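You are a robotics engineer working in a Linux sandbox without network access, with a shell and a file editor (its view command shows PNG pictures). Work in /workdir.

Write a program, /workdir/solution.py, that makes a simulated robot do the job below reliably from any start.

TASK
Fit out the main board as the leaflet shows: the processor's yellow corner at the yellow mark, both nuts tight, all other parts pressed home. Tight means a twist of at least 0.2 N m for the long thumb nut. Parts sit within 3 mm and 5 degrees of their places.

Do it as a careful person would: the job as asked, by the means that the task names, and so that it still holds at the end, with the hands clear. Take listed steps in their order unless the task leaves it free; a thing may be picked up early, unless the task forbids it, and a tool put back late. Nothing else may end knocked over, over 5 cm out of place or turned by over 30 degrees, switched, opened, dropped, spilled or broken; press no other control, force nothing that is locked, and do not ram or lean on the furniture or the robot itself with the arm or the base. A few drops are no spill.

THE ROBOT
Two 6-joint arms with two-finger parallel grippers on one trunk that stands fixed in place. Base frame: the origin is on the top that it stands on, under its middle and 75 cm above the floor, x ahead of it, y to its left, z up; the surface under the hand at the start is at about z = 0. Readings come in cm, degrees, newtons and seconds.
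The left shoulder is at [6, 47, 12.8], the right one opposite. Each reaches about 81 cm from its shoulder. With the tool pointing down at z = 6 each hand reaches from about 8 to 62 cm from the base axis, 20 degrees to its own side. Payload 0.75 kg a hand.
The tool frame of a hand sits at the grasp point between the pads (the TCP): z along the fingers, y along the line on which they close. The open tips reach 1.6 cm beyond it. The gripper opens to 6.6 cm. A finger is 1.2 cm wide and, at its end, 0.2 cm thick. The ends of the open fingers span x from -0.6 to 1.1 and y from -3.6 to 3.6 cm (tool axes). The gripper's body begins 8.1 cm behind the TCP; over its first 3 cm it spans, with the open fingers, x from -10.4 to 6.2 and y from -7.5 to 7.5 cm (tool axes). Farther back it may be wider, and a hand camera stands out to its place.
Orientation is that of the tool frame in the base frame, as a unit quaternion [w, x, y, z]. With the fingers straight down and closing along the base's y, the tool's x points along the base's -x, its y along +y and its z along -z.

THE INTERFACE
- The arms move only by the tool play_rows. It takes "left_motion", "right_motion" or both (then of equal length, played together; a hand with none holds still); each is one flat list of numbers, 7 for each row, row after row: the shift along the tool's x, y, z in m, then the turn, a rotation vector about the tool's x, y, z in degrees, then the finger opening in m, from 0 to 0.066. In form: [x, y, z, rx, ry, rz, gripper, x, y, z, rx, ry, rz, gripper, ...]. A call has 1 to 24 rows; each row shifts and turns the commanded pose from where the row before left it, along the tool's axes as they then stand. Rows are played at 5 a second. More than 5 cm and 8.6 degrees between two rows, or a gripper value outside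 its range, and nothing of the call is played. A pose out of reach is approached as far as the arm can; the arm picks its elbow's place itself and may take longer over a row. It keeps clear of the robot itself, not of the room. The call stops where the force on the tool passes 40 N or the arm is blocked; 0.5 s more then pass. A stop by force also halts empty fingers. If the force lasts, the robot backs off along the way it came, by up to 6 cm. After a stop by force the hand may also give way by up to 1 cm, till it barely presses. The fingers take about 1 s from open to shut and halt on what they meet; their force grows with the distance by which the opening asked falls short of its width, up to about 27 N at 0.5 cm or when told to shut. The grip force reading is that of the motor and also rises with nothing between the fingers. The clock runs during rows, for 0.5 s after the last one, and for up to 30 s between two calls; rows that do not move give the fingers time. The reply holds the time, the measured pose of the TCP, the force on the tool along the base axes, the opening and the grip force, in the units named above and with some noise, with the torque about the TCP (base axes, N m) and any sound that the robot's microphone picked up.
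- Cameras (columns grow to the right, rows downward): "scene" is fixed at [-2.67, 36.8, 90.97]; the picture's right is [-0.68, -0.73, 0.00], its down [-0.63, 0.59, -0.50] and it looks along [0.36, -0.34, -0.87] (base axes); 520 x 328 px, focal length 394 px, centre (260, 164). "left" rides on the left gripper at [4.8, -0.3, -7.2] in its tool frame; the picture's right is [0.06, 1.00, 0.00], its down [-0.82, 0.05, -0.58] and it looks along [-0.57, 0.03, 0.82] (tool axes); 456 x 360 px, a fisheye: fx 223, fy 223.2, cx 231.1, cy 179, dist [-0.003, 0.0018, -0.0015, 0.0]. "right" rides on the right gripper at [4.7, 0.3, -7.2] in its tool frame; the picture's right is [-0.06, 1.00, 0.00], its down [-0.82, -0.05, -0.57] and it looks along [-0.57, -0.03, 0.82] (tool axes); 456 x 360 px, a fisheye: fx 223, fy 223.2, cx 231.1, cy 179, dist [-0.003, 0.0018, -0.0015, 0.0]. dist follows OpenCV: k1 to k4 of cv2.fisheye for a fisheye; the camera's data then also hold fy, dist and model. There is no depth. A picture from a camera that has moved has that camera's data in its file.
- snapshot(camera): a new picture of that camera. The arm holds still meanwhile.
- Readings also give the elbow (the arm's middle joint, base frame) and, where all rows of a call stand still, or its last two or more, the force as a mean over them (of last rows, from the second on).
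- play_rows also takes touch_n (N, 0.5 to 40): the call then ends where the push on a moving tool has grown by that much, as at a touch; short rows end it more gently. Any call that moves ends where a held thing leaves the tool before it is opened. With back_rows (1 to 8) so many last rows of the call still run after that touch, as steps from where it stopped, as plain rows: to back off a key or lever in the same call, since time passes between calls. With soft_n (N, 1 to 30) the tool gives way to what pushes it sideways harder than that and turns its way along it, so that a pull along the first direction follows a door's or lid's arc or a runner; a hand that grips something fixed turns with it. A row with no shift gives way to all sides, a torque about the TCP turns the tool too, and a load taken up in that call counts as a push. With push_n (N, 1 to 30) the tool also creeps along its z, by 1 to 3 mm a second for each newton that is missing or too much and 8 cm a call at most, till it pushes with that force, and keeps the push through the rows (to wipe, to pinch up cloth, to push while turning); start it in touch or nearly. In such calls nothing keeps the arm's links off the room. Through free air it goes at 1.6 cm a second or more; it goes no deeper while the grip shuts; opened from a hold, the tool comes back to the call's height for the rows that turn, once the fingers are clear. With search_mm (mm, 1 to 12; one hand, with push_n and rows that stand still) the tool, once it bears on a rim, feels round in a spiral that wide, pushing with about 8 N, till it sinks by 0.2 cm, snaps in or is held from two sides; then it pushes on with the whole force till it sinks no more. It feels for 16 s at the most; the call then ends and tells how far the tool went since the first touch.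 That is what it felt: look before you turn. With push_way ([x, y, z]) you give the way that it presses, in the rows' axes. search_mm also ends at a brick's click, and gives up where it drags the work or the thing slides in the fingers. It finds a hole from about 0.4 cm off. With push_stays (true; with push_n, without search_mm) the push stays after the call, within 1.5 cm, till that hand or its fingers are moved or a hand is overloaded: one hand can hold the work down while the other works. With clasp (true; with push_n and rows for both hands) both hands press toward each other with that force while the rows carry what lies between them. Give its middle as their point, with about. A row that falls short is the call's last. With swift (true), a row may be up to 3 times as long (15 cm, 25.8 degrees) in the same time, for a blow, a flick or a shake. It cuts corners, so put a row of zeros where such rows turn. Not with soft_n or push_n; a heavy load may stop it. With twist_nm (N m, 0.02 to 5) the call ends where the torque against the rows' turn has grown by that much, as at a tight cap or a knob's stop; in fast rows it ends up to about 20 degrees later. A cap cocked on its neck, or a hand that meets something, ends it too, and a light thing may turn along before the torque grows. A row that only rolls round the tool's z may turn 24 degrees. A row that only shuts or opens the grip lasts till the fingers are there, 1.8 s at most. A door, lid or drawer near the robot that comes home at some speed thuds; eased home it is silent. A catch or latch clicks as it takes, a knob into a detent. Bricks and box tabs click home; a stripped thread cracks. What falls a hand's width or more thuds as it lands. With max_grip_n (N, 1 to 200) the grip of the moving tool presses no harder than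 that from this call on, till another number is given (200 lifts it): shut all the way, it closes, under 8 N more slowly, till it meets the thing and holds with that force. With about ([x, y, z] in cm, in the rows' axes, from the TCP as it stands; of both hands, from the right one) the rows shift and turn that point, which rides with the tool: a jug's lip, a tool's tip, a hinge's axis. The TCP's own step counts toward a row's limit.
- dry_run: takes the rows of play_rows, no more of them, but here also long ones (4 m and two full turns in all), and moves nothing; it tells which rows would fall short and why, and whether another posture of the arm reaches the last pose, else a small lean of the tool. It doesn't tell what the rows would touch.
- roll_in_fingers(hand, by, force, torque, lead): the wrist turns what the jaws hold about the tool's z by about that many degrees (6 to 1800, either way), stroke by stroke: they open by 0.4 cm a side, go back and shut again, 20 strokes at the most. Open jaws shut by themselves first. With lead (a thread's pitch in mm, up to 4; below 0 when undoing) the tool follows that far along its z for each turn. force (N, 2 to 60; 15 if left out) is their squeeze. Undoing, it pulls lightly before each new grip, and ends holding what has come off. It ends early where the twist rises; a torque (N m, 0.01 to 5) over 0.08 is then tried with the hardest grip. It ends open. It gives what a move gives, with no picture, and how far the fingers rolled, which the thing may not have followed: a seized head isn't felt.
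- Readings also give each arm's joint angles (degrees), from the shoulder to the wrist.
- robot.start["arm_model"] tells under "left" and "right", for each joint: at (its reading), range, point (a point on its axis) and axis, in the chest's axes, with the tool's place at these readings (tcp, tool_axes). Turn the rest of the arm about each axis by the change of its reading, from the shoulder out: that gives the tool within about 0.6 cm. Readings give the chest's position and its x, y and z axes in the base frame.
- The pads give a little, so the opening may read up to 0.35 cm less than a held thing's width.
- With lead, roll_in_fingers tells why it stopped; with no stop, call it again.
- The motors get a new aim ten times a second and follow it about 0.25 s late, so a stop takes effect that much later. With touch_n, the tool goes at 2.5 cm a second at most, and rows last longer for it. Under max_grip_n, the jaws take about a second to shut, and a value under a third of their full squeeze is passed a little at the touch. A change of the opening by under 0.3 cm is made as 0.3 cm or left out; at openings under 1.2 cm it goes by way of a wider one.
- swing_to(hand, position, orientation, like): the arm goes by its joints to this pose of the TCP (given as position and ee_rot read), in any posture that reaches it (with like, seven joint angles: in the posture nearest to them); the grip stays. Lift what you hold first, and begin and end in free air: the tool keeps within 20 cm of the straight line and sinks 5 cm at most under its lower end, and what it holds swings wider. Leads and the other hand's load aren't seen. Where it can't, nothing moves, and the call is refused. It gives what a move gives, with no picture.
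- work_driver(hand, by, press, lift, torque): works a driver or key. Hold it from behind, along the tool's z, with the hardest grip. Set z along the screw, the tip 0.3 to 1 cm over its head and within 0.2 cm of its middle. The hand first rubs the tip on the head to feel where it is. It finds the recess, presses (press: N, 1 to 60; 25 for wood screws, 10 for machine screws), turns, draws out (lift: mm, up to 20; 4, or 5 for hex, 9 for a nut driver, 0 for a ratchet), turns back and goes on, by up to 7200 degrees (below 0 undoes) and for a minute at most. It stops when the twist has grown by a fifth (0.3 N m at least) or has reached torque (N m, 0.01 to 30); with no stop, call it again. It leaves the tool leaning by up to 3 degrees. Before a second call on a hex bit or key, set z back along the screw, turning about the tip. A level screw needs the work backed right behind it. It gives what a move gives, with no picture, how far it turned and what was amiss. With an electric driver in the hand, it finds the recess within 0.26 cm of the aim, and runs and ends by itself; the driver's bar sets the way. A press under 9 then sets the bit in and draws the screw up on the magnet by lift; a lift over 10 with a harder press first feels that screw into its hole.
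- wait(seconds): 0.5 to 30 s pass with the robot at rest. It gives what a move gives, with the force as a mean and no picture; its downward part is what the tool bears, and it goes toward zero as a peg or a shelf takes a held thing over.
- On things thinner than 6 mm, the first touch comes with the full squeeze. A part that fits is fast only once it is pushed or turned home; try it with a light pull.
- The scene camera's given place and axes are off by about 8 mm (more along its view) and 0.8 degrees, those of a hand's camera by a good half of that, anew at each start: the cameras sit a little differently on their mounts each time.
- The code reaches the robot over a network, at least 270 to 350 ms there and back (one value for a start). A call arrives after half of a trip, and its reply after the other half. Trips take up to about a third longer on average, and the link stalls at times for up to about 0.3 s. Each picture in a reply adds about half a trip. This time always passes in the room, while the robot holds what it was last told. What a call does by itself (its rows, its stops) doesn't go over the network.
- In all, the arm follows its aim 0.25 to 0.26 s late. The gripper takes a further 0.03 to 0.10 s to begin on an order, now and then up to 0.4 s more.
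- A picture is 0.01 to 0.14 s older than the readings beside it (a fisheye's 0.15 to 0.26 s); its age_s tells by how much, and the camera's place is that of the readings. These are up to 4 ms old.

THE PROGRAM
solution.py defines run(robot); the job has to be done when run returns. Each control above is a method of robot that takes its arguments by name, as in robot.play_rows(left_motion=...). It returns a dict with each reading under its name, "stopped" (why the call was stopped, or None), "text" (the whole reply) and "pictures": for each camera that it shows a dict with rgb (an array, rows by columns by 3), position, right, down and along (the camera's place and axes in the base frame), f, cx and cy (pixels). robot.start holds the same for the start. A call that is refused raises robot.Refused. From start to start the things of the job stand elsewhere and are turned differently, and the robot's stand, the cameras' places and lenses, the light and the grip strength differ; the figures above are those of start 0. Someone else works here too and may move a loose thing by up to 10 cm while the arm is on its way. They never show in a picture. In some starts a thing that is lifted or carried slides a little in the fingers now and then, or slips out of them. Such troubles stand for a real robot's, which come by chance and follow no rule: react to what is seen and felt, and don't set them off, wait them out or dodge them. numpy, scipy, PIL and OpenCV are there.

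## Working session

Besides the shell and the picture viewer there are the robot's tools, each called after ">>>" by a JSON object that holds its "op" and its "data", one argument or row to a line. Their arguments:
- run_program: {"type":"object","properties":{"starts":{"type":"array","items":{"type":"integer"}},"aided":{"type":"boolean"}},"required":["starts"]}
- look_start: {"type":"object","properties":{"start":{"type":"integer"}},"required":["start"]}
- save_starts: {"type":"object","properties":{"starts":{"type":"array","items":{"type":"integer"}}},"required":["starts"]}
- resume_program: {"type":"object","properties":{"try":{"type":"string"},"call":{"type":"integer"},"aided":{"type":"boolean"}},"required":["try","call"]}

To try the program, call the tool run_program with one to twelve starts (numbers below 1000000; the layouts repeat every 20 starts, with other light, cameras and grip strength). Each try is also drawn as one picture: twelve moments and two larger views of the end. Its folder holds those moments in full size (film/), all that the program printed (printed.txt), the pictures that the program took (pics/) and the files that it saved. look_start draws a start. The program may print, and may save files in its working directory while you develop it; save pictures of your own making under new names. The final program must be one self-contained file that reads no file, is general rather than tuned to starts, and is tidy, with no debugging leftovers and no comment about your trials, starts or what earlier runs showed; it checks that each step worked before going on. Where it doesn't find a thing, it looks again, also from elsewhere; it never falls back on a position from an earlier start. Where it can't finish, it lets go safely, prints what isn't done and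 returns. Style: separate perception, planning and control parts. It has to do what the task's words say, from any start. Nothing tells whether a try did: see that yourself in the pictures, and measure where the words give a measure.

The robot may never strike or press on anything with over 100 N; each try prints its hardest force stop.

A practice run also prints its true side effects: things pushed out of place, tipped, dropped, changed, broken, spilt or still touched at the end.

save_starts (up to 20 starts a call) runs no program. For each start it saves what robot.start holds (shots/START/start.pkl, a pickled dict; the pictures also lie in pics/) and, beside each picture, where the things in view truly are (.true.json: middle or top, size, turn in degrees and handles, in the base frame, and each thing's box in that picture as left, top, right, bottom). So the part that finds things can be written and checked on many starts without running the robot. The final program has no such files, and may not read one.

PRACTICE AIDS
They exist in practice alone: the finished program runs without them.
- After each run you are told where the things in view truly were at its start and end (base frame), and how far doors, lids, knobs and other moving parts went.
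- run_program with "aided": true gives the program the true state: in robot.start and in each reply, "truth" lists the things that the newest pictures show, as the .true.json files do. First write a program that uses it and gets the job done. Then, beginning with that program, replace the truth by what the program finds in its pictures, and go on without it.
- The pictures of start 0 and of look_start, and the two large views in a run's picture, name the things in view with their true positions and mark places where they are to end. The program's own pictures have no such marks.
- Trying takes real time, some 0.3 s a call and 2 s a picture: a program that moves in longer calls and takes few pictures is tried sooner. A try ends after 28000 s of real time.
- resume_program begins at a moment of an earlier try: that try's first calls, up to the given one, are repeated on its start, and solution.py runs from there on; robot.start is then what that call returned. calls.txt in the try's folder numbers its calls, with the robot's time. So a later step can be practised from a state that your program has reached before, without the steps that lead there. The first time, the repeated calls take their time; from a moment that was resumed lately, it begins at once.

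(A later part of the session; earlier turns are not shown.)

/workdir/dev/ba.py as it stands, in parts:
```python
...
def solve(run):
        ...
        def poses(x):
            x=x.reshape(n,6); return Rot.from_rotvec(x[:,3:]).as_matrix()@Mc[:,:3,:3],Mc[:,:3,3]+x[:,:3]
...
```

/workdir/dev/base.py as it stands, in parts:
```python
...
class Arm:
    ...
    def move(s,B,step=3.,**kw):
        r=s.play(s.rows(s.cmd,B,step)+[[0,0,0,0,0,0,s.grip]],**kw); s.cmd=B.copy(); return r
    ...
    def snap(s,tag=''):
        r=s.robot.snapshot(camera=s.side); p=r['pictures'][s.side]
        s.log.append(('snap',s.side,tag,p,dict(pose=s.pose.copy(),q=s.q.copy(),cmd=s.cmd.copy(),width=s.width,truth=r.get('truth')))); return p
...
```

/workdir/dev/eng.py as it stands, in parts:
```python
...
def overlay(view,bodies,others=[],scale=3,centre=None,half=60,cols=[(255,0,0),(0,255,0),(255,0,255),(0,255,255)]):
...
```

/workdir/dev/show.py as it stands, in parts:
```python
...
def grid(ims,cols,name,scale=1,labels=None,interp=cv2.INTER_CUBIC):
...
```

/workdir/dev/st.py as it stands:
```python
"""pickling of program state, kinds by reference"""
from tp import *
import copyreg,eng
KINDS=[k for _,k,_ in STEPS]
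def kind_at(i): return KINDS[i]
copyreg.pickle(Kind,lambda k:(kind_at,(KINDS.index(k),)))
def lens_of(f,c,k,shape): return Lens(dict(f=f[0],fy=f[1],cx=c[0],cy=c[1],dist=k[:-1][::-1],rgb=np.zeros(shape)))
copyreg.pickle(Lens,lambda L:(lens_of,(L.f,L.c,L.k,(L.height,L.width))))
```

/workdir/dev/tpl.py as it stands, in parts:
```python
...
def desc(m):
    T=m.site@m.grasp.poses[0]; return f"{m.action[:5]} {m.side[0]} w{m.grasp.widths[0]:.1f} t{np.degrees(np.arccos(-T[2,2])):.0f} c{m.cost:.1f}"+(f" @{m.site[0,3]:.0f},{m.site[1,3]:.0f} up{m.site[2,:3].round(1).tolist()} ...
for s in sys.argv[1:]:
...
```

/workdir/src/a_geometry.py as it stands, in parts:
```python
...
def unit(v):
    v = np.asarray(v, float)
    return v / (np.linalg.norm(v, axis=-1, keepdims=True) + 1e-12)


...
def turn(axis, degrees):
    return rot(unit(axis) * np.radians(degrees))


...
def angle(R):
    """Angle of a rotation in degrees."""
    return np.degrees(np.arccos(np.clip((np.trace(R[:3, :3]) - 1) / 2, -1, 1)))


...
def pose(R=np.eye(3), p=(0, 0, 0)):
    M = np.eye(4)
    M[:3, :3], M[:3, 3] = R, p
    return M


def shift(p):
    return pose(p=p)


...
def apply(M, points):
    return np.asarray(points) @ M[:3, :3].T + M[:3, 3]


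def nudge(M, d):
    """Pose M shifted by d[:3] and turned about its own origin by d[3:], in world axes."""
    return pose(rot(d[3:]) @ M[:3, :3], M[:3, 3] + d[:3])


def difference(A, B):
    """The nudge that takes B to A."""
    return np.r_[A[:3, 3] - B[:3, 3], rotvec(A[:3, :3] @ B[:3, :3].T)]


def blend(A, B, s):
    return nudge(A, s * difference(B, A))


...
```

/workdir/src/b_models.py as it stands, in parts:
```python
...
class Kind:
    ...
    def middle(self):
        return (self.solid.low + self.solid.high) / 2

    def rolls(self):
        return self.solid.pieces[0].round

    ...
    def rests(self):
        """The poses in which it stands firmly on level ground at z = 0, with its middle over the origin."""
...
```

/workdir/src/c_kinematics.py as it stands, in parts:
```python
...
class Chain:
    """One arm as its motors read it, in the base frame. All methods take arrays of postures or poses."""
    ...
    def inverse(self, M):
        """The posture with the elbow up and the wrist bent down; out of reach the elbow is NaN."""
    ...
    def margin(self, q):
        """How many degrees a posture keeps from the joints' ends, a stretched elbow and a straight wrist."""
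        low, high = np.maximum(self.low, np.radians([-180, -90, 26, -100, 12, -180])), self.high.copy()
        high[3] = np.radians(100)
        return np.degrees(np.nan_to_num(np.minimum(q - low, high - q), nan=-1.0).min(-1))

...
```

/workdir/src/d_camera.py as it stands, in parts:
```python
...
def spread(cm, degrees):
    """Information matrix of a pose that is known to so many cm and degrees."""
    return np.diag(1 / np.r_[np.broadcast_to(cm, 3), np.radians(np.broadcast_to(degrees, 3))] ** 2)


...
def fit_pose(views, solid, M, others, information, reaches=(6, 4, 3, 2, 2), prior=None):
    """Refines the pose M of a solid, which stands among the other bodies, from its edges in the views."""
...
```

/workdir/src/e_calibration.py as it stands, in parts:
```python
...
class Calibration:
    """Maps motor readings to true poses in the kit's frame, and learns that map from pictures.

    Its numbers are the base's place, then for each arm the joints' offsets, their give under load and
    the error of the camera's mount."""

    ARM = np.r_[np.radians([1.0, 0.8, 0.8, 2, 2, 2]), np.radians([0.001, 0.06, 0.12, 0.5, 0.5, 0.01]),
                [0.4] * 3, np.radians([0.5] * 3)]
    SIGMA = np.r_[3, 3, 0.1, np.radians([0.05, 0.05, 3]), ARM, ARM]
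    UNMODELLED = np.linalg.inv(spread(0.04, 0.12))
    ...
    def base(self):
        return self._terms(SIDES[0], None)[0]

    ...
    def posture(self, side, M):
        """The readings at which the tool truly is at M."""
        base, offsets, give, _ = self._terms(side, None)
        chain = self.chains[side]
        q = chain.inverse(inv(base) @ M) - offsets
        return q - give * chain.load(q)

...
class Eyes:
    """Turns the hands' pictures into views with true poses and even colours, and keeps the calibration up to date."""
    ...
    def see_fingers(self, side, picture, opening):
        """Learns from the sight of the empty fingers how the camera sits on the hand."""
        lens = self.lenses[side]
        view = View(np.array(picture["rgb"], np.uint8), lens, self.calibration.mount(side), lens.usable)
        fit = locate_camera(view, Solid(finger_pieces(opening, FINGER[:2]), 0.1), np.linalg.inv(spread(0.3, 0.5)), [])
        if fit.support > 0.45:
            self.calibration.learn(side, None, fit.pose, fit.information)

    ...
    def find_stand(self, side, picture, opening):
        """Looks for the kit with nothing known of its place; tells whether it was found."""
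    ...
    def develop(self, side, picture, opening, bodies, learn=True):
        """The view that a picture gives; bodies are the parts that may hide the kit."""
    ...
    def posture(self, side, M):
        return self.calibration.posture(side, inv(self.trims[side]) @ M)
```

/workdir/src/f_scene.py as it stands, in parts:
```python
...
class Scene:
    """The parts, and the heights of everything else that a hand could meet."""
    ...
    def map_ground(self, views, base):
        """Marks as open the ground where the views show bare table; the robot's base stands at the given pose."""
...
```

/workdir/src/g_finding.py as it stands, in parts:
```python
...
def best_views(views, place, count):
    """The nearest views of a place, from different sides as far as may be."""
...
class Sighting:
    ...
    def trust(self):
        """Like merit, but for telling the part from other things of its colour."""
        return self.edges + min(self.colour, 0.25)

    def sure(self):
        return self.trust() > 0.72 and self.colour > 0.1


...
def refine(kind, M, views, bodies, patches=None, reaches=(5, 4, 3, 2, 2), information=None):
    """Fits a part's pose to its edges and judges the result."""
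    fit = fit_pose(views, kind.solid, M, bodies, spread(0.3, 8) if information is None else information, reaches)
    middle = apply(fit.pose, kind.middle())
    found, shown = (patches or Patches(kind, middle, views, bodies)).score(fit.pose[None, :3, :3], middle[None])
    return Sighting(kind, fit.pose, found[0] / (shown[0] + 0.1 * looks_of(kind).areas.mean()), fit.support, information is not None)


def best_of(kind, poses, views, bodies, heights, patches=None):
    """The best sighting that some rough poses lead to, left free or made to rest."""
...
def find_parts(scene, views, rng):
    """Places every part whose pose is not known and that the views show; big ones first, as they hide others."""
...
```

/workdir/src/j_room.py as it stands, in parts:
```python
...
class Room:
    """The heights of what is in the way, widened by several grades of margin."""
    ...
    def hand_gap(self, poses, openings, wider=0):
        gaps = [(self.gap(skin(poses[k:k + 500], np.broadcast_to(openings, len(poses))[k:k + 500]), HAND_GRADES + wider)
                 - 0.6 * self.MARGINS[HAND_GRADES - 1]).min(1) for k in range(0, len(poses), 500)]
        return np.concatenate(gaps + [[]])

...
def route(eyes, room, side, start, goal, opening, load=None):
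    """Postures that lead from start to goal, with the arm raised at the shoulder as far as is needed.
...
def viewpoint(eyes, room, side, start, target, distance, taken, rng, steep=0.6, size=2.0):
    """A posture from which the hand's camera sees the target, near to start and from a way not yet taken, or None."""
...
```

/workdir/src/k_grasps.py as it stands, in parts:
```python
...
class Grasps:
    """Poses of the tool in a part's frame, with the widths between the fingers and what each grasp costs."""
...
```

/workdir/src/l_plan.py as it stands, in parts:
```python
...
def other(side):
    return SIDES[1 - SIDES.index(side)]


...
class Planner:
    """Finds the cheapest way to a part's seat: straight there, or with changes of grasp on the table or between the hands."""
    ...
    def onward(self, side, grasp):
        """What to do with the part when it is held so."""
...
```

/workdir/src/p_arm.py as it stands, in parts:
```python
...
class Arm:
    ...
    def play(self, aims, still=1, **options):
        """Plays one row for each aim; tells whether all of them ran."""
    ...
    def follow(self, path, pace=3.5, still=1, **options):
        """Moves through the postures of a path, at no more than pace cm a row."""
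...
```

```bash
cd /workdir/src; cat > h_tracking.py <<'EOF'
# ======================================================================================
# Perception: keeping track of a part, on the table and in the hand
# ======================================================================================


def surroundings(scene, part):
    return [(KIT, np.eye(4))] + scene.bodies(part) + GROUND


def confirm(scene, part, view):
    """Refines a resting part's pose with one more view; tells whether the view shows it where it was."""
    kind, bodies, heights = part.kind, surroundings(scene, part), cv2.erode(scene.heights(part), np.ones((3, 3)))
    alone = refine(kind, part.pose, [view], bodies, reaches=(6, 4, 3, 2), information=spread(0.1, 2.5))
    if alone.trust() < 0.55 or alone.colour < 0.05:
        return False
    views = best_views(part.views, part.middle(), 3) + [view]
    found = best_of(kind, [alone.pose], views, bodies, heights)
    part.pose, part.views, part.sure = found.pose, views, found.sure()
    return True


class Hold:
    """A part in a hand, and how well its pose between the fingers is known."""

    PADS = TIP - 0.5 * Z
    FRESH = np.linalg.inv(spread([0.07, 0.03, 0.07], [1.0, 2.5, 1.0]))
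    SLIPPED = np.linalg.inv(spread([0.35, 0.04, 0.35], [1.5, 12, 1.5]))

    def __init__(self, side, part, planned, tool):
        """The pads square the part up as they close; what else the tool is off by stays."""
        off = difference(inv(part.pose @ planned.poses[0] @ shift(self.PADS)) @ tool @ shift(self.PADS), np.eye(4))
        kept = shift(self.PADS) @ nudge(np.eye(4), off * [1, 0, 1, 0, 1, 0]) @ shift(-self.PADS)
        self.side, self.part = side, part
        self.grasp = Grasps(planned.poses @ kept, planned.widths, planned.costs)
        self.covariance = self.FRESH + self.rolling(10)

    def rolling(self, degrees):
        axis = np.r_[0, 0, 0, self.grasp.poses[0, 2, :3]]
        return np.outer(axis, axis) * np.radians(degrees) ** 2 * self.part.kind.rolls()

    def carried(self, tool):
        return tool @ inv(self.grasp.poses[0])

    def tool_for(self, site):
        return site @ self.grasp.poses[0]

    def update(self, scene, view, tool):
        """Takes in a view from the holding hand; tells whether it shows the part."""
        kind, M, bodies = self.part.kind, self.carried(tool), surroundings(scene, self.part)
        R, lever = tool[:3, :3], M[:3, 3] - apply(tool, self.PADS)
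        spin = np.block([[R, np.cross(lever, R.T).T * -1], [np.zeros((3, 3)), R]])
        loose = self.SLIPPED + self.rolling(25)
        starts = [np.zeros(6)]
        if kind.rolls() and kind.turns < 12:
            starts += [np.r_[0, 0, 0, a * self.grasp.poses[0, 2, :3]] for a in np.radians([-30, -15, 15, 30, 45])]
        slides = [np.r_[x, 0, z, 0, a, 0] for x, z in ((0, 0), (0, 0.5), (0.4, 0.2), (-0.4, 0.2), (0, -0.4)) for a in (-0.25, 0, 0.25)]
        best = None
        for group in (starts, slides):
            for start in group:
                fit = fit_pose([view], kind.solid, nudge(M, spin @ start), bodies, np.linalg.inv(spin @ loose @ spin.T),
                               (8, 6, 4, 3, 2, 2, 2))
                if best is None or fit.support > best.support + (0.05 if group is slides else 0):
                    best = fit
            if best.support > 0.55:
                break
        self.fit = best
        if best.support < 0.3:
            return False
        sight = np.r_[unit(self.PADS - CAMERA_PLACE), 0, 0, 0]
        unmodelled = np.linalg.inv(spread(0.015, 0.8)) + np.outer(sight, sight) * 0.1 ** 2
        H = spin.T @ best.information @ spin
        H, change = np.linalg.solve(np.eye(6) + H @ unmodelled, H), np.linalg.solve(spin, difference(best.pose, M))
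        prior = self.covariance + 0.1 * self.FRESH
        if change @ np.linalg.solve(np.eye(6) + H @ prior, H) @ change > 12:
            prior = loose
        self.covariance = np.linalg.inv(np.linalg.inv(prior) + H)
        self.change = self.covariance @ H @ change
        self.part.pose = nudge(M, spin @ self.covariance @ H @ change)
        self.grasp.poses = (inv(self.part.pose) @ tool)[None]
        return True
EOF
cat > q_worker.py <<'EOF'
# ======================================================================================
# Control: looking and moving
# ======================================================================================

SURVEY = {"left": [(0, 4), (0, 2), (13, 4), (13, 18), (12, 31), (-2, 32), (-2, 19), (-18, 31), (-19, 17), (-19, 3)],
          "right": [(0, -5), (0, -4), (13, -12), (12, -29), (1, -32), (0, -19), (-13, -25), (-19, -7)]}


class Trouble(Exception):
    """A step did not work out."""


class Body:
    """Both arms with their cameras. One arm works at a time, while the other waits at its own side."""

    def __init__(self, robot):
        start = robot.start
        chains = {side: Chain(start["arm_model"][side], np.array(start["chest position"])) for side in SIDES}
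        self.robot, self.eyes, self.scene = robot, Eyes(start, chains), Scene()
        self.arms = {side: Arm(robot, side, chains[side]) for side in SIDES}
        self.rests = {side: chains[side].inverse(pose(turn(Z, -s * 30) @ DOWN, (30, s * 33, 24))) for side, s in zip(SIDES, (1, -1))}
        self.rng = np.random.default_rng(0)
        self.hold = None

    def tool(self, side):
        return self.eyes.tool(side, self.arms[side].q)

    def picture(self, side):
        return self.robot.snapshot(camera=side)["pictures"][side]

    def look(self, side):
        if self.hold:
            self.hold.part.pose = self.hold.carried(self.tool(self.hold.side))
        return self.eyes.develop(side, self.picture(side), self.arms[side].width, self.scene.bodies())

    def holds(self, side):
        return self.hold is not None and self.hold.side == side

    def room(self):
        return Room(self.scene, self.hold and self.hold.part)

    def swing(self, side, goal):
        arm, load = self.arms[side], None
        if self.holds(side):
            load = self.hold.carried(np.eye(4))
            load = apply(load, looks_of(self.hold.part.kind).outline + self.hold.part.kind.middle())
        if not arm.follow(route(self.eyes, self.room(), side, arm.q, goal, max(arm.opening, arm.width), load)):
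            raise Trouble("the arm was stopped on its way")

    def park(self, side):
        if np.abs(self.arms[side].q - self.rests[side]).max() > 0.1:
            self.swing(side, self.rests[side])

    def travel(self, side, goal):
        """Takes one arm to a posture, after the other has made way."""
        self.park(other(side))
        self.swing(side, goal)

    def glide(self, side, M, pace=1.5, **options):
        """Moves the tool straight to a pose."""
        now = self.tool(side)
        count = 1 + int(max(np.linalg.norm(M[:3, 3] - now[:3, 3]) / 0.7, angle(inv(now) @ M) / 4))
        path = self.eyes.posture(side, np.array([blend(now, M, s) for s in np.linspace(0, 1, count + 1)[1:]]))
        if not np.isfinite(path).all():
            raise Trouble("the place is out of reach")
        if not self.arms[side].follow(path, pace, **options):
            raise Trouble("the hand was stopped")

    def approach(self, side, M, stops, way=Z):
        """Moves in on a pose by steps that end so far before it, each taking up the error that the last one left."""
        for k, distance in enumerate(stops):
            left = (self.tool(side)[:3, 3] - M[:3, 3]) @ way
            if left > distance + 0.08:
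                self.glide(side, shift(distance * way) @ M, 1.0 if k == 0 else 0.4)

    def rise(self, side, height):
        """Lifts the tool straight up, as far as the arm reaches."""
        M, chain = self.tool(side), self.arms[side].chain
        while height > 1 and chain.margin(self.eyes.posture(side, shift(height * Z) @ M)) < -0.5:
            height -= 0.5
        self.glide(side, shift(height * Z) @ M, 0.8)

    def find_kit(self):
        for side in SIDES:
            self.eyes.see_fingers(side, self.robot.start["pictures"][side], self.arms[side].width)
        self.arms["right"].follow([self.rests["right"]])
        arm = self.arms["left"]
        for x, y in ((34, 8), (30, 18), (30, -2), (38, 0), (26, 8)):
            arm.follow([arm.chain.inverse(pose(turn(Y, 15) @ DOWN, (x, y, 19)))])
            picture = self.picture("left")
            if self.eyes.find_stand("left", picture, arm.width):
                self.eyes.develop("left", picture, arm.width, [])
                return
        raise Trouble("the board is not to be seen")

    def survey(self):
        """Views of the whole work place. Each picture is developed anew once all of them have taught the calibration."""
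        room, taken = self.room(), []
        for side in SIDES:
            ways = []
            for x, y in SURVEY[side]:
                target, arm = np.array([x, y, 2.0]), self.arms[side]
                goal = viewpoint(self.eyes, room, side, arm.q, target, 21, ways[-2:], self.rng, 1.6, 9)
                if goal is not None:
                    self.travel(side, goal)
                    picture = self.picture(side)
                    view = self.eyes.develop(side, picture, arm.width, self.scene.bodies())
                    ways.append(unit(view.pose[:3, 3] - target))
                    taken.append((side, picture, arm.width, self.scene.bodies(), not view.located))
        return [self.eyes.develop(*shot) for shot in taken]
EOF
cat > r_skills.py <<'EOF'
# ======================================================================================
# Control: handling the parts
# ======================================================================================

HOVER = 3.0


class Hands(Body):
    """Takes parts up, sets them down, hands them over and puts them in."""

    def grip(self, side, opening):
        arm = self.arms[side]
        arm.opening = opening
        arm.play([], 2)

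    def close_on(self, side, part, grasp):
        tool = self.tool(side)
        self.grip(side, 0.0)
        if not -0.45 < self.arms[side].width - grasp.widths[0] < 0.25:
            self.grip(side, grasp.openings()[0])
            raise Trouble("the fingers did not meet the part as they should")
        self.hold = Hold(side, part, grasp, tool)

    def see_held(self):
        hold = self.hold
        view = self.look(hold.side)
        return hold.update(self.scene, view, self.tool(hold.side))

    def pick(self, part, move):
        side, grasp = move.side, move.grasp
        part.pose = move.site
        target = part.pose @ grasp.poses[0]
        openings = np.minimum(grasp.widths[0] + np.array([1.8, 1.3, LEEWAY]), WIDEST)
        fits = self.room().hand_gap(np.array([target] * 3), openings, 1) > 0
        self.arms[side].opening = openings[fits.argmax() if fits.any() else -1]
        self.travel(side, self.eyes.posture(side, shift(HOVER * Z) @ target))
        if not confirm(self.scene, part, self.look(side)):
            part.sure = False
            raise Trouble("the part is not where it was")
        self.approach(side, part.pose @ grasp.poses[0], (1.3, 0.45, 0, 0))
        self.close_on(side, part, grasp)
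        self.rise(side, HOVER)
        self.see_held()

    def let_go(self):
        hold = self.hold
        hold.part.pose, hold.part.views = hold.carried(self.tool(hold.side)), []
        self.grip(hold.side, hold.grasp.openings()[0])
        self.hold = None
        self.rise(hold.side, HOVER)

    def hover_over(self, site, height):
        hold = self.hold
        self.travel(hold.side, self.eyes.posture(hold.side, shift(height * Z) @ hold.tool_for(site)))
        self.see_held()

    def stage(self, move):
        hold = self.hold
        self.hover_over(move.site, 2.0)
        self.approach(hold.side, hold.tool_for(move.site), (0.7, 0.2, -0.1))
        self.let_go()
EOF
cd ../dev; cat > h.py <<'EOF'
"""harness: logging proxy, checkpoints"""
from st import *
import eng, traceback
LOG=open('log.txt','a',buffering=1)
def log(*a): print(*a,file=LOG)
class Proxy:
    def __init__(s,robot,n=0): s.r=robot; s.n=n; s.start=robot.start; s.Refused=robot.Refused; s.t=0
    def __getattr__(s,name):
        f=getattr(s.r,name)
        def g(**k):
            r=f(**k); s.n+=1; s.last=r; s.t=r.get('time_s',s.t)
            o={a:(len(b)//7 if a.endswith('motion') else b) for a,b in k.items()}
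            extra=[l for l in r['text'].split('\n') if not any(l.startswith(p) for p in ('time_s','left_','right_','chest'))] if name!='snapshot' else []
            if extra or r.get('stopped') or len(k)>1: log(f'   [{s.n}] {name} {o} {r.get("stopped") or ""} ',' / '.join(extra)[:400])
            return r
        return g
def checkpoint(W,name,**extra):
    r=W.robot; W.robot=None
    for a in W.arms.values(): a.robot=None; a.reply={k:v for k,v in a.reply.items() if k not in('pictures',)}
    pickle.dump((W,r.n,extra),open(f'cp_{name}.pkl','wb')); log('CHECKPOINT',name,'call',r.n)
    W.robot=r
    for a in W.arms.values(): a.robot=r
def restore(robot,path):
    W,n,extra=pickle.load(open(path,'rb')); W.robot=Proxy(robot,n)
    for a in W.arms.values(): a.robot=W.robot
    return W,extra
def desc(m):
    T=m.site@m.grasp.poses[0]; return f"{m.action[:5]} {m.side[0]} w{m.grasp.widths[0]:.1f} t{np.degrees(np.arccos(-T[2,2])):.0f}{'lo' if T[2,0]<-0.2 else ''} c{m.cost:.1f}"+(f" @{m.site[0,3]:.0f},{m.site[1,3]:.0f} up{m.site[2,:3].round(1).tolist()}" if m.action=='stage' else '')
def fmt(d): return '[%.2f %.2f %.2f | %.1f %.1f %.1f]'%(*d[:3],*np.degrees(d[3:]))
SHOTS=[]
def shot(W,view,part,label):
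    SHOTS.append((overlay(view,[(part.kind.solid,part.pose)],surroundings(W.scene,part),2,part.middle(),75 if part.kind.solid.radius<4.5 else 130)[::1],label))
    ims=[cv2.resize(i,(300,300),interpolation=cv2.INTER_AREA) for i,_ in SHOTS[-1:]]; im=ims[0].copy(); cv2.putText(im,f'{W.robot.n} {label}',(3,13),0,0.45,(255,0,0),1)
    os.makedirs('shots',exist_ok=True); cv2.imwrite(f'shots/{W.robot.n:04d}.png',im[...,::-1]); SHOTS.clear()
CUR={}
_look=Body.look
def look2(self,side):
    v=_look(self,side); CUR['view']=v; CUR['W']=self; return v
Body.look=look2
_confirm=eng.confirm
def confirm2(scene,part,view):
    M=part.pose; r=_confirm(scene,part,view); log('  confirm',r,part.sure,'located',view.located,fmt(difference(part.pose,M))); shot(CUR['W'],view,part,'confirm'); return r
eng.confirm=confirm=confirm2
_update=Hold.update
def update2(self,scene,view,tool):
    r=_update(self,scene,view,tool); log(f'  held {r} sup {self.fit.support:.2f} n {self.fit.count} located {view.located}',fmt(self.change) if r else '',f'w {CUR["W"].arms[self.side].width:.2f}'); shot(CUR['W'],view,self.part,'held'); return r
Hold.update=update2
_glide=Body.glide
def glide2(self,side,M,*a,**k):
    _glide(self,side,M,*a,**k); log(f'   glide {self.robot.n} err',fmt(difference(self.tool(side),M)),'F',self.arms[side].force)
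Body.glide=glide2
EOF
cat > sheet.py <<'EOF'
import sys,glob,cv2,numpy as np
from show import grid
run=glob.glob(f'/workdir/runs/{sys.argv[1]}*')[0]; a,b=(int(sys.argv[2]),int(sys.argv[3])) if len(sys.argv)>2 else (0,9999)
fs=[f for f in sorted(glob.glob(run+'/shots/*.png')) if a<=int(f[-8:-4])<=b][:24]
grid([cv2.imread(f)[...,::-1] for f in fs],min(6,len(fs)),'a',labels=['']*99)
EOF
cat > /workdir/solution.py <<'EOF'
import sys; sys.path.insert(0,'/workdir/dev')
from h import *
def seat(W,m):
    hold=W.hold; side=hold.side; k=hold.part.kind; arm=W.arms[side]
    W.hover_over(m.site,k.entry+1.3)
    W.approach(side,hold.tool_for(m.site),(k.entry+0.6,k.entry+0.15))
    checkpoint(W,NAME[k].split()[0],move=m)
    log('  before',fmt(difference(hold.carried(W.tool(side)),m.site)))
    way=(W.tool(side)[:3,:3].T@-Z).tolist()
    arm.play([],3,push_n=10,push_way=way,**({} if k is PROCESSOR else dict(search_mm=4))); arm.aim=arm.q.copy()
    log('  after',fmt(difference(hold.carried(W.tool(side)),m.site)),arm.force)
    W.see_held(); log('  seen',fmt(difference(hold.part.pose,m.site)))
    part=hold.part; W.let_go(); confirm(W.scene,part,W.look(side)); log('  free',fmt(difference(part.pose,m.site)))
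def run(robot):
    W=Hands(Proxy(robot)); W.find_kit(); V=W.survey(); W.scene.map_ground(V,W.eyes.calibration.base()); find_parts(W.scene,V,W.rng)
    checkpoint(W,'survey')
    for (n,k,s),p in list(zip(STEPS,W.scene.parts))[:9]:
        P=Planner(W.eyes,W.scene,p,shift(s),np.zeros); log('STEP',n)
        try:
          for _ in range(6):
            m=P.onward(W.hold.side,W.hold.grasp) if W.hold else P.pick(p.pose); log(' ',W.robot.n,desc(m))
            if m.action=='pick': W.pick(p,m)
            elif m.action=='stage': W.stage(m); confirm(W.scene,p,W.look(m.side))
            else: seat(W,m); break
        except Trouble as e:
            log('TROUBLE',e)
            if W.hold: W.let_go()
            else: W.rise(m.side,3)
EOF
```

```text
(no output)
```

>>> {"op": "run_program", "data": {
  "starts": [0]
}}

```text
start 0: the program ran to its end; ended at 386 s after 155 calls; force stops 1, the hardest at 47 N; side effects: none; picture: runs/010_start0/film.png
truly, at the start (base frame, cm): processor middle [33.6, -16.5, 1.9], turned -90.0 degrees; heat sink middle [47.8, -22.0, 2.3], turned -90.0 degrees; processor fan middle [44.4, -33.2, 1.6], turned 83.0 degrees; long thumb nut middle [42.2, -12.9, 1.8], turned 117.0 degrees; blue memory module middle [28.0, -22.0, 2.6], turned -90.0 degrees; long thumb nut middle [40.0, -19.7, 2.7], turned -90.0 degrees; blue memory module middle [23.4, -22.0, 2.6], turned -90.0 degrees; green network card middle [49.5, 32.8, 2.4], turned -168.0 degrees; red sound card middle [40.7, 27.3, 1.5], turned 84.0 degrees; chipset cooler middle [54.4, 10.9, 1.1], turned 148.0 degrees; black beeper middle [34.7, 19.7, 1.5], turned 50.0 degrees; orange firmware module middle [34.6, 32.6, 1.5], turned -106.0 degrees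; purple security module middle [47.8, 26.5, 1.5], turned -114.0 degrees; teal flash module middle [53.7, 20.1, 0.8], turned 39.0 degrees; yellow loopback plug middle [15.2, 14.1, 0.6], turned -133.0 degrees; yellow loopback plug middle [22.1, 5.0, 1.4], turned 77.0 degrees
truly, at the end (base frame, cm): processor middle [39.9, -1.6, 3.8], turned -90.0 degrees; heat sink middle [47.8, -22.0, 2.3], turned -90.0 degrees; processor fan middle [44.4, -33.2, 1.6], turned 83.0 degrees; long thumb nut middle [42.2, -12.9, 1.8], turned 117.0 degrees; blue memory module middle [28.0, -22.0, 2.6], turned -90.0 degrees; long thumb nut middle [40.0, -19.7, 2.7], turned -90.0 degrees; blue memory module middle [23.4, -22.0, 2.6], turned -90.0 degrees; green network card middle [49.6, 32.8, 2.4], turned -162.0 degrees; red sound card middle [40.7, 27.3, 1.5], turned 84.0 degrees; chipset cooler middle [37.9, 7.0, 4.2], turned 180.0 degrees; black beeper middle [31.6, 5.4, 3.7], turned -4.0 degrees; orange firmware module middle [34.6, 32.7, 1.5], turned -107.0 degrees; purple security module middle [22.6, 23.0, 1.5], turned -1.0 degrees; teal flash module middle [44.1, 7.0, 4.3], turned 90.0 degrees; yellow loopback plug middle [15.2, 14.1, 0.6], turned -133.0 degrees; yellow loopback plug middle [22.1, 5.0, 1.4], turned 77.0 degrees
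```

```bash
cd /workdir; cut -c1-420 runs/010_start0/log.txt | head -150; cd dev; python3 sheet.py 010
```

```text
   [1] play_rows {'right_motion': 7}   right joints allow a turn about the tool's z of: [170.0, -170.0]
   [2] play_rows {'left_motion': 4}   left joints allow a turn about the tool's z of: [220.0, -120.0]
   [4] play_rows {'left_motion': 4}   left joints allow a turn about the tool's z of: [200.0, -140.0]
   [6] play_rows {'left_motion': 16}   left joints allow a turn about the tool's z of: [300.0, -40.0]
   [8] play_rows {'left_motion': 8}   left joints allow a turn about the tool's z of: [250.0, -90.0]
   [10] play_rows {'left_motion': 13}   left joints allow a turn about the tool's z of: [300.0, -40.0]
   [12] play_rows {'left_motion': 8}   left joints allow a turn about the tool's z of: [270.0, -70.0]
   [14] play_rows {'left_motion': 16}   left joints allow a turn about the tool's z of: [170.0, -170.0]
   [16] play_rows {'left_motion': 12}   left joints allow a turn about the tool's z of: [220.0, -120.0]
   [18] play_rows {'left_motion': 13}   left joints allow a turn about the tool's z of: [200.0, -140.0]
   [20] play_rows {'left_motion': 8}   left joints allow a turn about the tool's z of: [190.0, -150.0]
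   [22] play_rows {'left_motion': 15}   left joints allow a turn about the tool's z of: [90.0, -250.0]
   [24] play_rows {'left_motion': 19}   left joints allow a turn about the tool's z of: [170.0, -170.0]
   [25] play_rows {'right_motion': 11}   right joints allow a turn about the tool's z of: [120.0, -230.0]
   [27] play_rows {'right_motion': 13}   right joints allow a turn about the tool's z of: [60.0, -280.0]
   [29] play_rows {'right_motion': 10}   right joints allow a turn about the tool's z of: [20.0, -320.0]
   [31] play_rows {'right_motion': 8}   right joints allow a turn about the tool's z of: [10.0, -340.0]
   [33] play_rows {'right_motion': 4}   right joints allow a turn about the tool's z of: [0.0, -340.0]
   [35] play_rows {'right_motion': 7}   right joints allow a turn about the tool's z of: [0.0, -340.0]
   [37] play_rows {'right_motion': 14}   right joints allow a turn about the tool's z of: [120.0, -230.0]
   [39] play_rows {'right_motion': 24}   right joints allow a turn about the tool's z of: [210.0, -140.0]
CHECKPOINT survey call 40
STEP processor
  40 pick r w3.8 t0 c1.7
   [41] play_rows {'right_motion': 24}   right joints allow a turn about the tool's z of: [50.0, -290.0]
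   [42] play_rows {'right_motion': 4}   right joints allow a turn about the tool's z of: [30.0, -310.0]
  confirm True True located True [-0.01 -0.01 0.01 | -0.8 0.8 -0.0]
   [44] play_rows {'right_motion': 4}   right joints allow a turn about the tool's z of: [30.0, -310.0]
   glide 44 err [-0.01 -0.16 0.06 | 0.1 -0.3 0.2] F [2.4 1.1 5.5]
   [45] play_rows {'right_motion': 3}   right joints allow a turn about the tool's z of: [30.0, -310.0]
   glide 45 err [-0.11 -0.02 -0.15 | -0.1 0.3 0.0] F [-3.8 -3.6  0.7]
   [46] play_rows {'right_motion': 2}   right joints allow a turn about the tool's z of: [30.0, -310.0]
   glide 46 err [0.05 -0.02 -0.02 | -0.2 -0.1 0.0] F [-0.6 -1.   2.5]
   [47] play_rows {'right_motion': 2}   right joints allow a turn about the tool's z of: [30.0, -310.0]
   [48] play_rows {'right_motion': 7}   right joints allow a turn about the tool's z of: [30.0, -310.0]
   glide 48 err [-0.08 -0.11 0.06 | 0.0 0.0 -0.1] F [ 1.4  0.6 -8.5]
  held True sup 0.66 n 241 located True [0.03 0.06 -0.01 | 0.3 0.1 0.1] w 3.69
  49 seat r w3.8 t0 c1.1
   [50] play_rows {'right_motion': 6} stopped in row 6 (right hand): the held thing left the tool; the commanded pose is now the measured one  right joints allow a turn about the tool's z of: [30.0, -320.0] / stopped in row 6 (right hand): the held thing left the tool; the commanded pose is now the measured one
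TROUBLE the arm was stopped on its way
   [51] play_rows {'right_motion': 2}   right joints allow a turn about the tool's z of: [30.0, -320.0]
   [52] play_rows {'right_motion': 6}   right joints allow a turn about the tool's z of: [30.0, -320.0]
   glide 52 err [0.11 0.14 0.55 | 0.4 -0.4 -0.1] F [-5.  -7.2 -5.3]
STEP beeper
  52 pick l w1.4 t35 c4.0
   [53] play_rows {'right_motion': 19}   right joints allow a turn about the tool's z of: [170.0, -170.0]
   [54] play_rows {'left_motion': 24}   left joints allow a turn about the tool's z of: [60.0, -290.0]
   [55] play_rows {'left_motion': 4}   left joints allow a turn about the tool's z of: [50.0, -300.0]
  confirm True True located True [0.00 -0.00 -0.02 | 4.3 -3.7 0.1]
   [57] play_rows {'left_motion': 3}   left joints allow a turn about the tool's z of: [60.0, -280.0]
   glide 57 err [0.08 -0.03 -0.09 | -0.0 -0.2 0.1] F [ 1.  -0.6  3.9]
   [58] play_rows {'left_motion': 3}   left joints allow a turn about the tool's z of: [60.0, -280.0]
   glide 58 err [-0.01 0.03 0.07 | 0.1 -0.3 0.2] F [ 0.3 -1.1  5.3]
   [59] play_rows {'left_motion': 2}   left joints allow a turn about the tool's z of: [60.0, -280.0]
   glide 59 err [-0.05 -0.04 0.10 | 0.0 0.4 -0.2] F [-0.3 -1.5  4.1]
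   [60] play_rows {'left_motion': 2}   left joints allow a turn about the tool's z of: [60.0, -280.0]
   glide 60 err [0.04 -0.01 0.11 | -0.1 -0.1 -0.1] F [0.8 0.4 3.9]
   [61] play_rows {'left_motion': 2}   left joints allow a turn about the tool's z of: [60.0, -280.0]
   [62] play_rows {'left_motion': 6}   left joints allow a turn about the tool's z of: [50.0, -290.0]
   glide 62 err [0.05 -0.03 -0.04 | 0.2 -0.0 -0.2] F [ 0.7 -0.9 -8.8]
  held True sup 0.78 n 63 located True [0.05 -0.01 0.03 | -2.8 -0.5 -1.7] w 1.27
  63 seat l w1.4 t59lo c2.2
   [64] play_rows {'left_motion': 24}   left joints allow a turn about the tool's z of: [50.0, -290.0]
   [65] play_rows {'left_motion': 2}   left joints allow a turn about the tool's z of: [50.0, -290.0]
  held True sup 0.88 n 49 located True [-0.01 0.00 -0.01 | -0.9 -0.1 -0.1] w 1.27
   [67] play_rows {'left_motion': 2}   left joints allow a turn about the tool's z of: [50.0, -290.0]
   glide 67 err [-0.20 0.14 -0.13 | 0.1 0.2 -0.2] F [-8.   3.9  2.6]
   [68] play_rows {'left_motion': 2}   left joints allow a turn about the tool's z of: [50.0, -290.0]
   glide 68 err [-0.03 0.10 -0.01 | 0.1 0.1 0.2] F [-7.8  5.3  3. ]
CHECKPOINT beeper call 68
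  before [-0.03 0.10 0.84 | 0.1 0.1 0.2]
   [69] play_rows {'left_motion': 3, 'push_n': 10, 'push_way': [0.8593710177924357, 0.0085970120732112, 0.5112802999938563], 'search_mm': 4}   left joints allow a turn about the tool's z of: [40.0, -300.0] / the left tool went since the first touch: [-0.02, -0.03, -0.5]
  after [-0.01 -0.14 0.11 | -1.6 0.6 3.2] [ 2.9  0.3 11.9]
  held True sup 0.73 n 25 located True [-0.12 -0.00 -0.31 | 5.4 6.3 2.7] w 1.23
  seen [0.13 0.25 0.35 | 3.9 -2.5 -3.0]
   [71] play_rows {'left_motion': 2}   left joints allow a turn about the tool's z of: [40.0, -300.0]
   [72] play_rows {'left_motion': 5}   left joints allow a turn about the tool's z of: [50.0, -290.0]
   glide 72 err [-0.20 0.45 -1.16 | 1.7 -0.4 -0.4] F [ 0.9 -1.7 -7.3]
  confirm False True located True [0.00 0.00 0.00 | 0.0 0.0 0.0]
  free [0.13 0.25 0.35 | 3.9 -2.5 -3.0]
STEP chipset cooler
  73 pick l w2.4 t16lo c0.5
   [74] play_rows {'left_motion': 19}   left joints allow a turn about the tool's z of: [180.0, -160.0]
  confirm True True located False [-0.02 -0.01 -0.01 | -0.1 0.1 0.5]
   [76] play_rows {'left_motion': 3}   left joints allow a turn about the tool's z of: [180.0, -160.0]
   glide 76 err [0.15 0.57 -0.26 | 0.4 0.4 0.5] F [ 1.3 -1.3  4.2]
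   [77] play_rows {'left_motion': 3}   left joints allow a turn about the tool's z of: [180.0, -160.0]
   glide 77 err [0.03 0.39 -0.52 | 0.7 0.9 0.3] F [-9.3  7.2  2.2]
   [78] play_rows {'left_motion': 2}   left joints allow a turn about the tool's z of: [180.0, -160.0]
   [79] play_rows {'left_motion': 7}   left joints allow a turn about the tool's z of: [180.0, -160.0]
   glide 79 err [-0.06 -0.09 0.07 | -0.3 -0.2 -0.1] F [ 5.7 -4.2 -7.6]
  held True sup 0.45 n 98 located True [0.22 -0.01 -0.04 | 0.1 22.2 -0.3] w 2.32
  80 seat l w2.4 t36lo c0.9
   [81] play_rows {'left_motion': 8}   left joints allow a turn about the tool's z of: [260.0, -80.0]
  held True sup 0.54 n 100 located True [-0.06 0.01 -0.35 | 0.1 -21.8 0.1] w 2.32
   [83] play_rows {'left_motion': 7}   left joints allow a turn about the tool's z of: [240.0, -110.0]
   glide 83 err [-0.19 -0.15 0.15 | -0.5 -0.3 -0.4] F [-8.4 10.8 -1.6]
   [84] play_rows {'left_motion': 2}   left joints allow a turn about the tool's z of: [240.0, -110.0]
   glide 84 err [-0.00 0.03 0.20 | 0.1 0.1 -0.3] F [-8.  11.4 -0.7]
CHECKPOINT chipset call 84
  before [-0.01 0.04 1.05 | 0.1 0.1 -0.3]
   [85] play_rows {'left_motion': 3, 'push_n': 10, 'push_way': [0.24453476754582282, -0.007784196134957781, 0.9696092789117909], 'search_mm': 4} stopped in row 3 (left hand): it sank and bears again, or is held from two sides; the commanded pose is now the measured one  left joints allow a turn about the tool's z of: [240.0, -110.0] / the left tool went since the first touch: [-0.22, 0.25, -0.73] / heard: snap / stop
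  after [0.00 0.05 0.01 | 0.3 -0.9 -0.5] [ 0.2 -1.3  1.5]
  held True sup 0.40 n 83 located True [0.01 -0.00 -0.06 | 0.0 0.1 0.0] w 2.32
  seen [-0.02 0.01 0.05 | 0.2 -0.9 -0.6]
   [87] play_rows {'left_motion': 2}   left joints allow a turn about the tool's z of: [240.0, -110.0]
   [88] play_rows {'left_motion': 6}   left joints allow a turn about the tool's z of: [230.0, -110.0]
   glide 88 err [-0.11 0.16 -0.23 | 0.3 0.2 0.0] F [ 1.6 -2.4 -6.8]
  confirm True True located True [0.07 -0.01 -0.08 | -0.2 0.1 -0.0]
  free [0.05 0.00 -0.03 | -0.0 -0.8 -0.6]
STEP teal module
  89 pick l w2.2 t2 c3.3
   [90] play_rows {'left_motion': 22}   left joints allow a turn about the tool's z of: [60.0, -280.0]
  confirm True True located True [-0.01 0.02 -0.02 | 1.6 0.4 -0.4]
   [92] play_rows {'left_motion': 3}   left joints allow a turn about the tool's z of: [60.0, -280.0]
   glide 92 err [-0.03 -0.10 -0.09 | -0.3 0.0 -0.1] F [1.4 0.  3.8]
   [93] play_rows {'left_motion': 3}   left joints allow a turn about the tool's z of: [60.0, -280.0]
   glide 93 err [0.02 -0.13 0.10 | -0.0 -0.1 -0.0] F [0.6 0.3 4.6]
   [94] play_rows {'left_motion': 2}   left joints allow a turn about the tool's z of: [60.0, -280.0]
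   glide 94 err [-0.08 -0.06 0.02 | -0.0 -0.1 -0.1] F [ 0.8 -0.3  5.1]
   [95] play_rows {'left_motion': 2}   left joints allow a turn about the tool's z of: [60.0, -280.0]
   [96] play_rows {'left_motion': 7}   left joints allow a turn about the tool's z of: [60.0, -280.0]
   glide 96 err [-0.02 0.08 -0.19 | 0.3 0.3 0.1] F [ 2.4 -2.  -7.3]
  held True sup 0.89 n 54 located True [-0.05 0.01 -0.05 | -0.0 -0.4 0.0] w 2.09
  97 seat l w2.2 t59lo c2.4
   [98] play_rows {'left_motion': 15}   left joints allow a turn about the tool's z of: [60.0, -280.0]
  held True sup 0.89 n 53 located True [-0.03 -0.01 -0.01 | 0.1 -0.4 -0.2] w 2.09
   [100] play_rows {'left_motion': 2}   left joints allow a turn about the tool's z of: [60.0, -280.0]
   glide 100 err [0.05 -0.04 0.06 | 0.1 -0.1 -0.0] F [-8.4  5.3  2.7]
   [101] play_rows {'left_motion': 3}   left joints allow a turn about the tool's z of: [60.0, -290.0]
   glide 101 err [0.03 -0.06 -0.04 | -0.1 0.1 0.1] F [-0.6  0.6  4.2]
CHECKPOINT teal call 101
  before [0.03 -0.06 0.81 | -0.1 0.1 0.1]
   [102] play_rows {'left_motion': 3, 'push_n': 10, 'push_way': [0.8592844100428191, -0.0007385624352186336, 0.5114975632228326], 'search_mm': 4} stopped in row 3 (left hand): it sank and bears again, or is held from two sides; the commanded pose is now the measured one  left joints allow a turn about the tool's z of: [50.0, -290.0] / the left tool went since the first touch: [-0.14, 0.0, -0.61] / heard: snap / stopp
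  after [0.02 -0.15 0.00 | -1.6 -0.4 0.5] [-3.8  0.2 -0.4]
  held True sup 0.68 n 19 located True [0.02 0.00 0.05 | 0.0 0.9 -0.0] w 2.09
  seen [-0.01 -0.16 0.00 | -0.8 -0.2 0.4]
   [104] play_rows {'left_motion': 2}   left joints allow a turn about the tool's z of: [50.0, -290.0]
   [105] play_rows {'left_motion': 6}   left joints allow a turn about the tool's z of: [60.0, -290.0]
   glide 105 err [-0.14 0.09 -0.18 | 0.1 -0.1 0.3] F [ 1.9 -1.3 -8.3]
  confirm True True located True [0.04 0.03 -0.02 | -1.8 -0.2 4.9]
  free [0.03 -0.13 -0.02 | -2.6 -0.5 5.3]
STEP purple module
  106 pick l w2.2 t0 c3.9
   [107] play_rows {'left_motion': 12}   left joints allow a turn about the tool's z of: [90.0, -260.0]
  confirm True True located True [0.00 0.01 -0.00 | 0.1 0.1 -0.3]
   [109] play_rows {'left_motion': 3}   left joints allow a turn about the tool's z of: [80.0, -260.0]
   glide 109 err [-0.11 0.03 -0.06 | 0.2 0.3 -0.5] F [ 0.7 -1.   4.3]
   [110] play_rows {'left_motion': 3}   left joints allow a turn about the tool's z of: [80.0, -260.0]
   glide 110 err [-0.06 0.05 -0.21 | -0.1 0.1 -0.1] F [ 1.3 -1.3  4.2]
```

```bash
cd /workdir; sed -n '151,400p' runs/010_start0/log.txt | grep -v "^   \[[0-9]*\] play_rows {'[a-z]*_motion': [0-9]*}   [a-z]* joints allow[^/]*$" | cut -c1-600
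```

```text
   glide 111 err [0.06 0.02 -0.08 | -0.2 -0.2 -0.2] F [0.3 0.1 4.1]
   glide 113 err [-0.09 0.02 -0.20 | 0.1 0.2 0.0] F [ 2.2 -1.  -7.3]
  held True sup 0.55 n 65 located True [-0.11 0.00 0.00 | -0.1 0.6 0.1] w 2.09
  114 stage l w2.2 t1 c3.6 @-14,20 up[0.0, 1.0, 0.0]
  held True sup 0.61 n 60 located True [-0.01 0.00 0.04 | 0.1 1.2 -0.1] w 2.09
   glide 117 err [0.23 -0.02 0.05 | 0.0 -0.2 -0.0] F [ 1.1 -1.4  4.7]
   glide 118 err [0.12 0.01 -0.06 | 0.1 -0.1 -0.1] F [0.3 0.1 5.3]
   glide 119 err [0.11 0.01 0.10 | 0.1 -0.2 -0.1] F [0.9 0.4 7.7]
   glide 121 err [-0.03 0.00 -0.10 | 0.2 0.0 0.3] F [ 1.7 -1.  -6.9]
  confirm True True located True [0.00 -0.03 -0.02 | -0.0 -0.1 -0.4]
  122 pick l w2.2 t60lo c1.6
   [123] play_rows {'left_motion': 13}   left hand out of reach, approached as far as the arm can: row 7 (row 7: the arm would meet the robot's body; short by 0.2 cm and 7.0 degrees) / left joints allow a turn about the tool's z of: [280.0, -60.0]
  confirm True True located True [0.01 0.00 0.01 | 0.1 0.3 -0.1]
   [125] play_rows {'left_motion': 19}   left hand out of reach, approached as far as the arm can: row 18 (row 18: the arm would meet the robot's body; short by 0.3 cm and 3.0 degrees) / left joints allow a turn about the tool's z of: [0.0, -60.0]
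   glide 125 err [-0.08 3.91 1.01 | 8.6 32.0 10.9] F [ 1.2 -3.9  2.6]
   glide 127 err [-0.68 4.59 1.17 | 10.2 33.7 10.8] F [ 0.5 -5.9  1.1]
   glide 129 err [-1.17 5.05 1.30 | 11.1 34.9 10.6] F [ 1.7 -4.4  2. ]
   glide 131 err [-1.18 5.37 1.55 | 11.6 34.5 9.8] F [ 0.8 -2.5  4.2]
TROUBLE the fingers did not meet the part as they should
   glide 135 err [-4.34 0.92 4.64 | 8.9 38.0 -7.1] F [-0.9  0.9 -5.2]
STEP orange module
  135 pick l w2.2 t30 c4.5
   [136] play_rows {'left_motion': 21} stopped in row 20 (left hand): the force on the tool passed its limit at 47 N (the readings are from after the stop); the commanded pose is now the measured one  left joints allow a turn about the tool's z of: [120.0, -220.0] / stops so far: 1, the hardest at 47 N / stopped in row 20 (left hand): the force on the tool passed its limit at 47 N (the readings are from after the stop); the commanded pose is now the measured one
TROUBLE the arm was stopped on its way
   [137] play_rows {'left_motion': 5}   left joints allow a turn about the tool's z of: [120.0, -220.0] / stops so far: 1, the hardest at 47 N
   glide 137 err [-0.07 -0.06 -0.24 | -0.6 0.6 0.2] F [-0.9 -0.5 -7.9]
STEP white plug
  137 pick l w3.0 t30lo c5.0
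   [138] play_rows {'left_motion': 24}   left hand out of reach, approached as far as the arm can: row 22 (row 22: the arm would meet the robot's body; short by 0.5 cm and 5.0 degrees) / left joints allow a turn about the tool's z of: [290.0, -60.0] / stops so far: 1, the hardest at 47 N
   [139] play_rows {'left_motion': 1}   left joints allow a turn about the tool's z of: [290.0, -60.0] / stops so far: 1, the hardest at 47 N
  confirm True True located True [-0.01 0.03 -0.01 | 0.3 -0.1 -0.2]
   [141] play_rows {'left_motion': 7}   left hand out of reach, approached as far as the arm can: row 5 (row 5: the arm would meet the robot's body; short by 0.4 cm and 2.0 degrees) / left joints allow a turn about the tool's z of: [280.0, -60.0] / stops so far: 1, the hardest at 47 N
   glide 141 err [1.38 1.17 0.64 | 11.5 6.7 -11.1] F [ 2.3 -3.7  1.9]
   [142] play_rows {'left_motion': 14}   left joints allow a turn about the tool's z of: [280.0, -60.0] / stops so far: 1, the hardest at 47 N
   glide 142 err [1.34 1.52 0.74 | 11.7 6.8 -12.6] F [ 1.6 -7.7 -0.5]
   [143] play_rows {'left_motion': 17} stopped in row 17 (left hand): the arm was blocked (arm near the robot's body); the commanded pose is now the measured one  left joints allow a turn about the tool's z of: [280.0, -60.0] / stops so far: 2, the hardest at 47 N / stopped in row 17 (left hand): the arm was blocked (arm near the robot's body); the commanded pose is now the measured one
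TROUBLE the hand was stopped
   [144] play_rows {'left_motion': 5}   left joints allow a turn about the tool's z of: [280.0, -60.0] / stops so far: 2, the hardest at 47 N
   glide 144 err [0.14 0.05 -0.03 | 0.8 0.1 -0.2] F [ 0.2 -0.8 -7.8]
STEP first yellow plug
  144 pick l w1.7 t45lo c2.2
   [145] play_rows {'left_motion': 14}   left hand out of reach, approached as far as the arm can: row 4 (row 4: the arm would meet the robot's body; short by 0.8 cm and 3.0 degrees) / left joints allow a turn about the tool's z of: [280.0, -60.0] / stops so far: 2, the hardest at 47 N
  confirm False True located True [0.00 0.00 0.00 | 0.0 0.0 0.0]
TROUBLE the part is not where it was
   [147] play_rows {'left_motion': 24}   left joints allow a turn about the tool's z of: [290.0, -50.0] / stops so far: 2, the hardest at 47 N
   [148] play_rows {'left_motion': 8}   left joints allow a turn about the tool's z of: [280.0, -60.0] / stops so far: 2, the hardest at 47 N
   glide 148 err [-5.65 14.82 6.60 | -2.7 16.5 54.0] F [-2.7  0.9 -4. ]
STEP second yellow plug
  148 pick l w1.7 t30 c2.8
   [149] play_rows {'left_motion': 24}   left hand out of reach, approached as far as the arm can: row 13 (row 13: joint 5 at its end (1 is at the shoulder); short by 2.4 cm and 7.0 degrees) / left joints allow a turn about the tool's z of: [240.0, -110.0] / stops so far: 2, the hardest at 47 N
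   [150] play_rows {'left_motion': 5}   left joints allow a turn about the tool's z of: [220.0, -130.0] / stops so far: 2, the hardest at 47 N
  confirm False True located False [0.00 0.00 0.00 | 0.0 0.0 0.0]
TROUBLE the part is not where it was
   [152] play_rows {'left_motion': 24}   left hand out of reach, approached as far as the arm can: row 9 (row 9: the arm would meet the robot's body; short by 1.0 cm and 2.0 degrees) / left joints allow a turn about the tool's z of: [210.0, -130.0] / stops so far: 2, the hardest at 47 N
   [153] play_rows {'left_motion': 24}   left hand out of reach, approached as far as the arm can: row 1 (row 1: the arm would meet the robot's body; short by 0.9 cm and 2.0 degrees) / left joints allow a turn about the tool's z of: [210.0, -130.0] / stops so far: 2, the hardest at 47 N
   [154] play_rows {'left_motion': 24}   left hand out of reach, approached as far as the arm can: row 10 (row 10: the arm would meet the robot's body; short by 0.5 cm and 2.0 degrees) / left joints allow a turn about the tool's z of: [220.0, -50.0] / stops so far: 2, the hardest at 47 N
   [155] play_rows {'left_motion': 12}   left hand out of reach, approached as far as the arm can: row 10 (row 10: the arm can't take that pose from this posture; short by 0.7 cm and 1.0 degrees) / left joints allow a turn about the tool's z of: [240.0, -10.0] / stops so far: 2, the hardest at 47 N
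   glide 155 err [-10.09 -2.45 0.91 | 28.7 4.5 -3.1] F [-1.  -1.9 -5.9]
```

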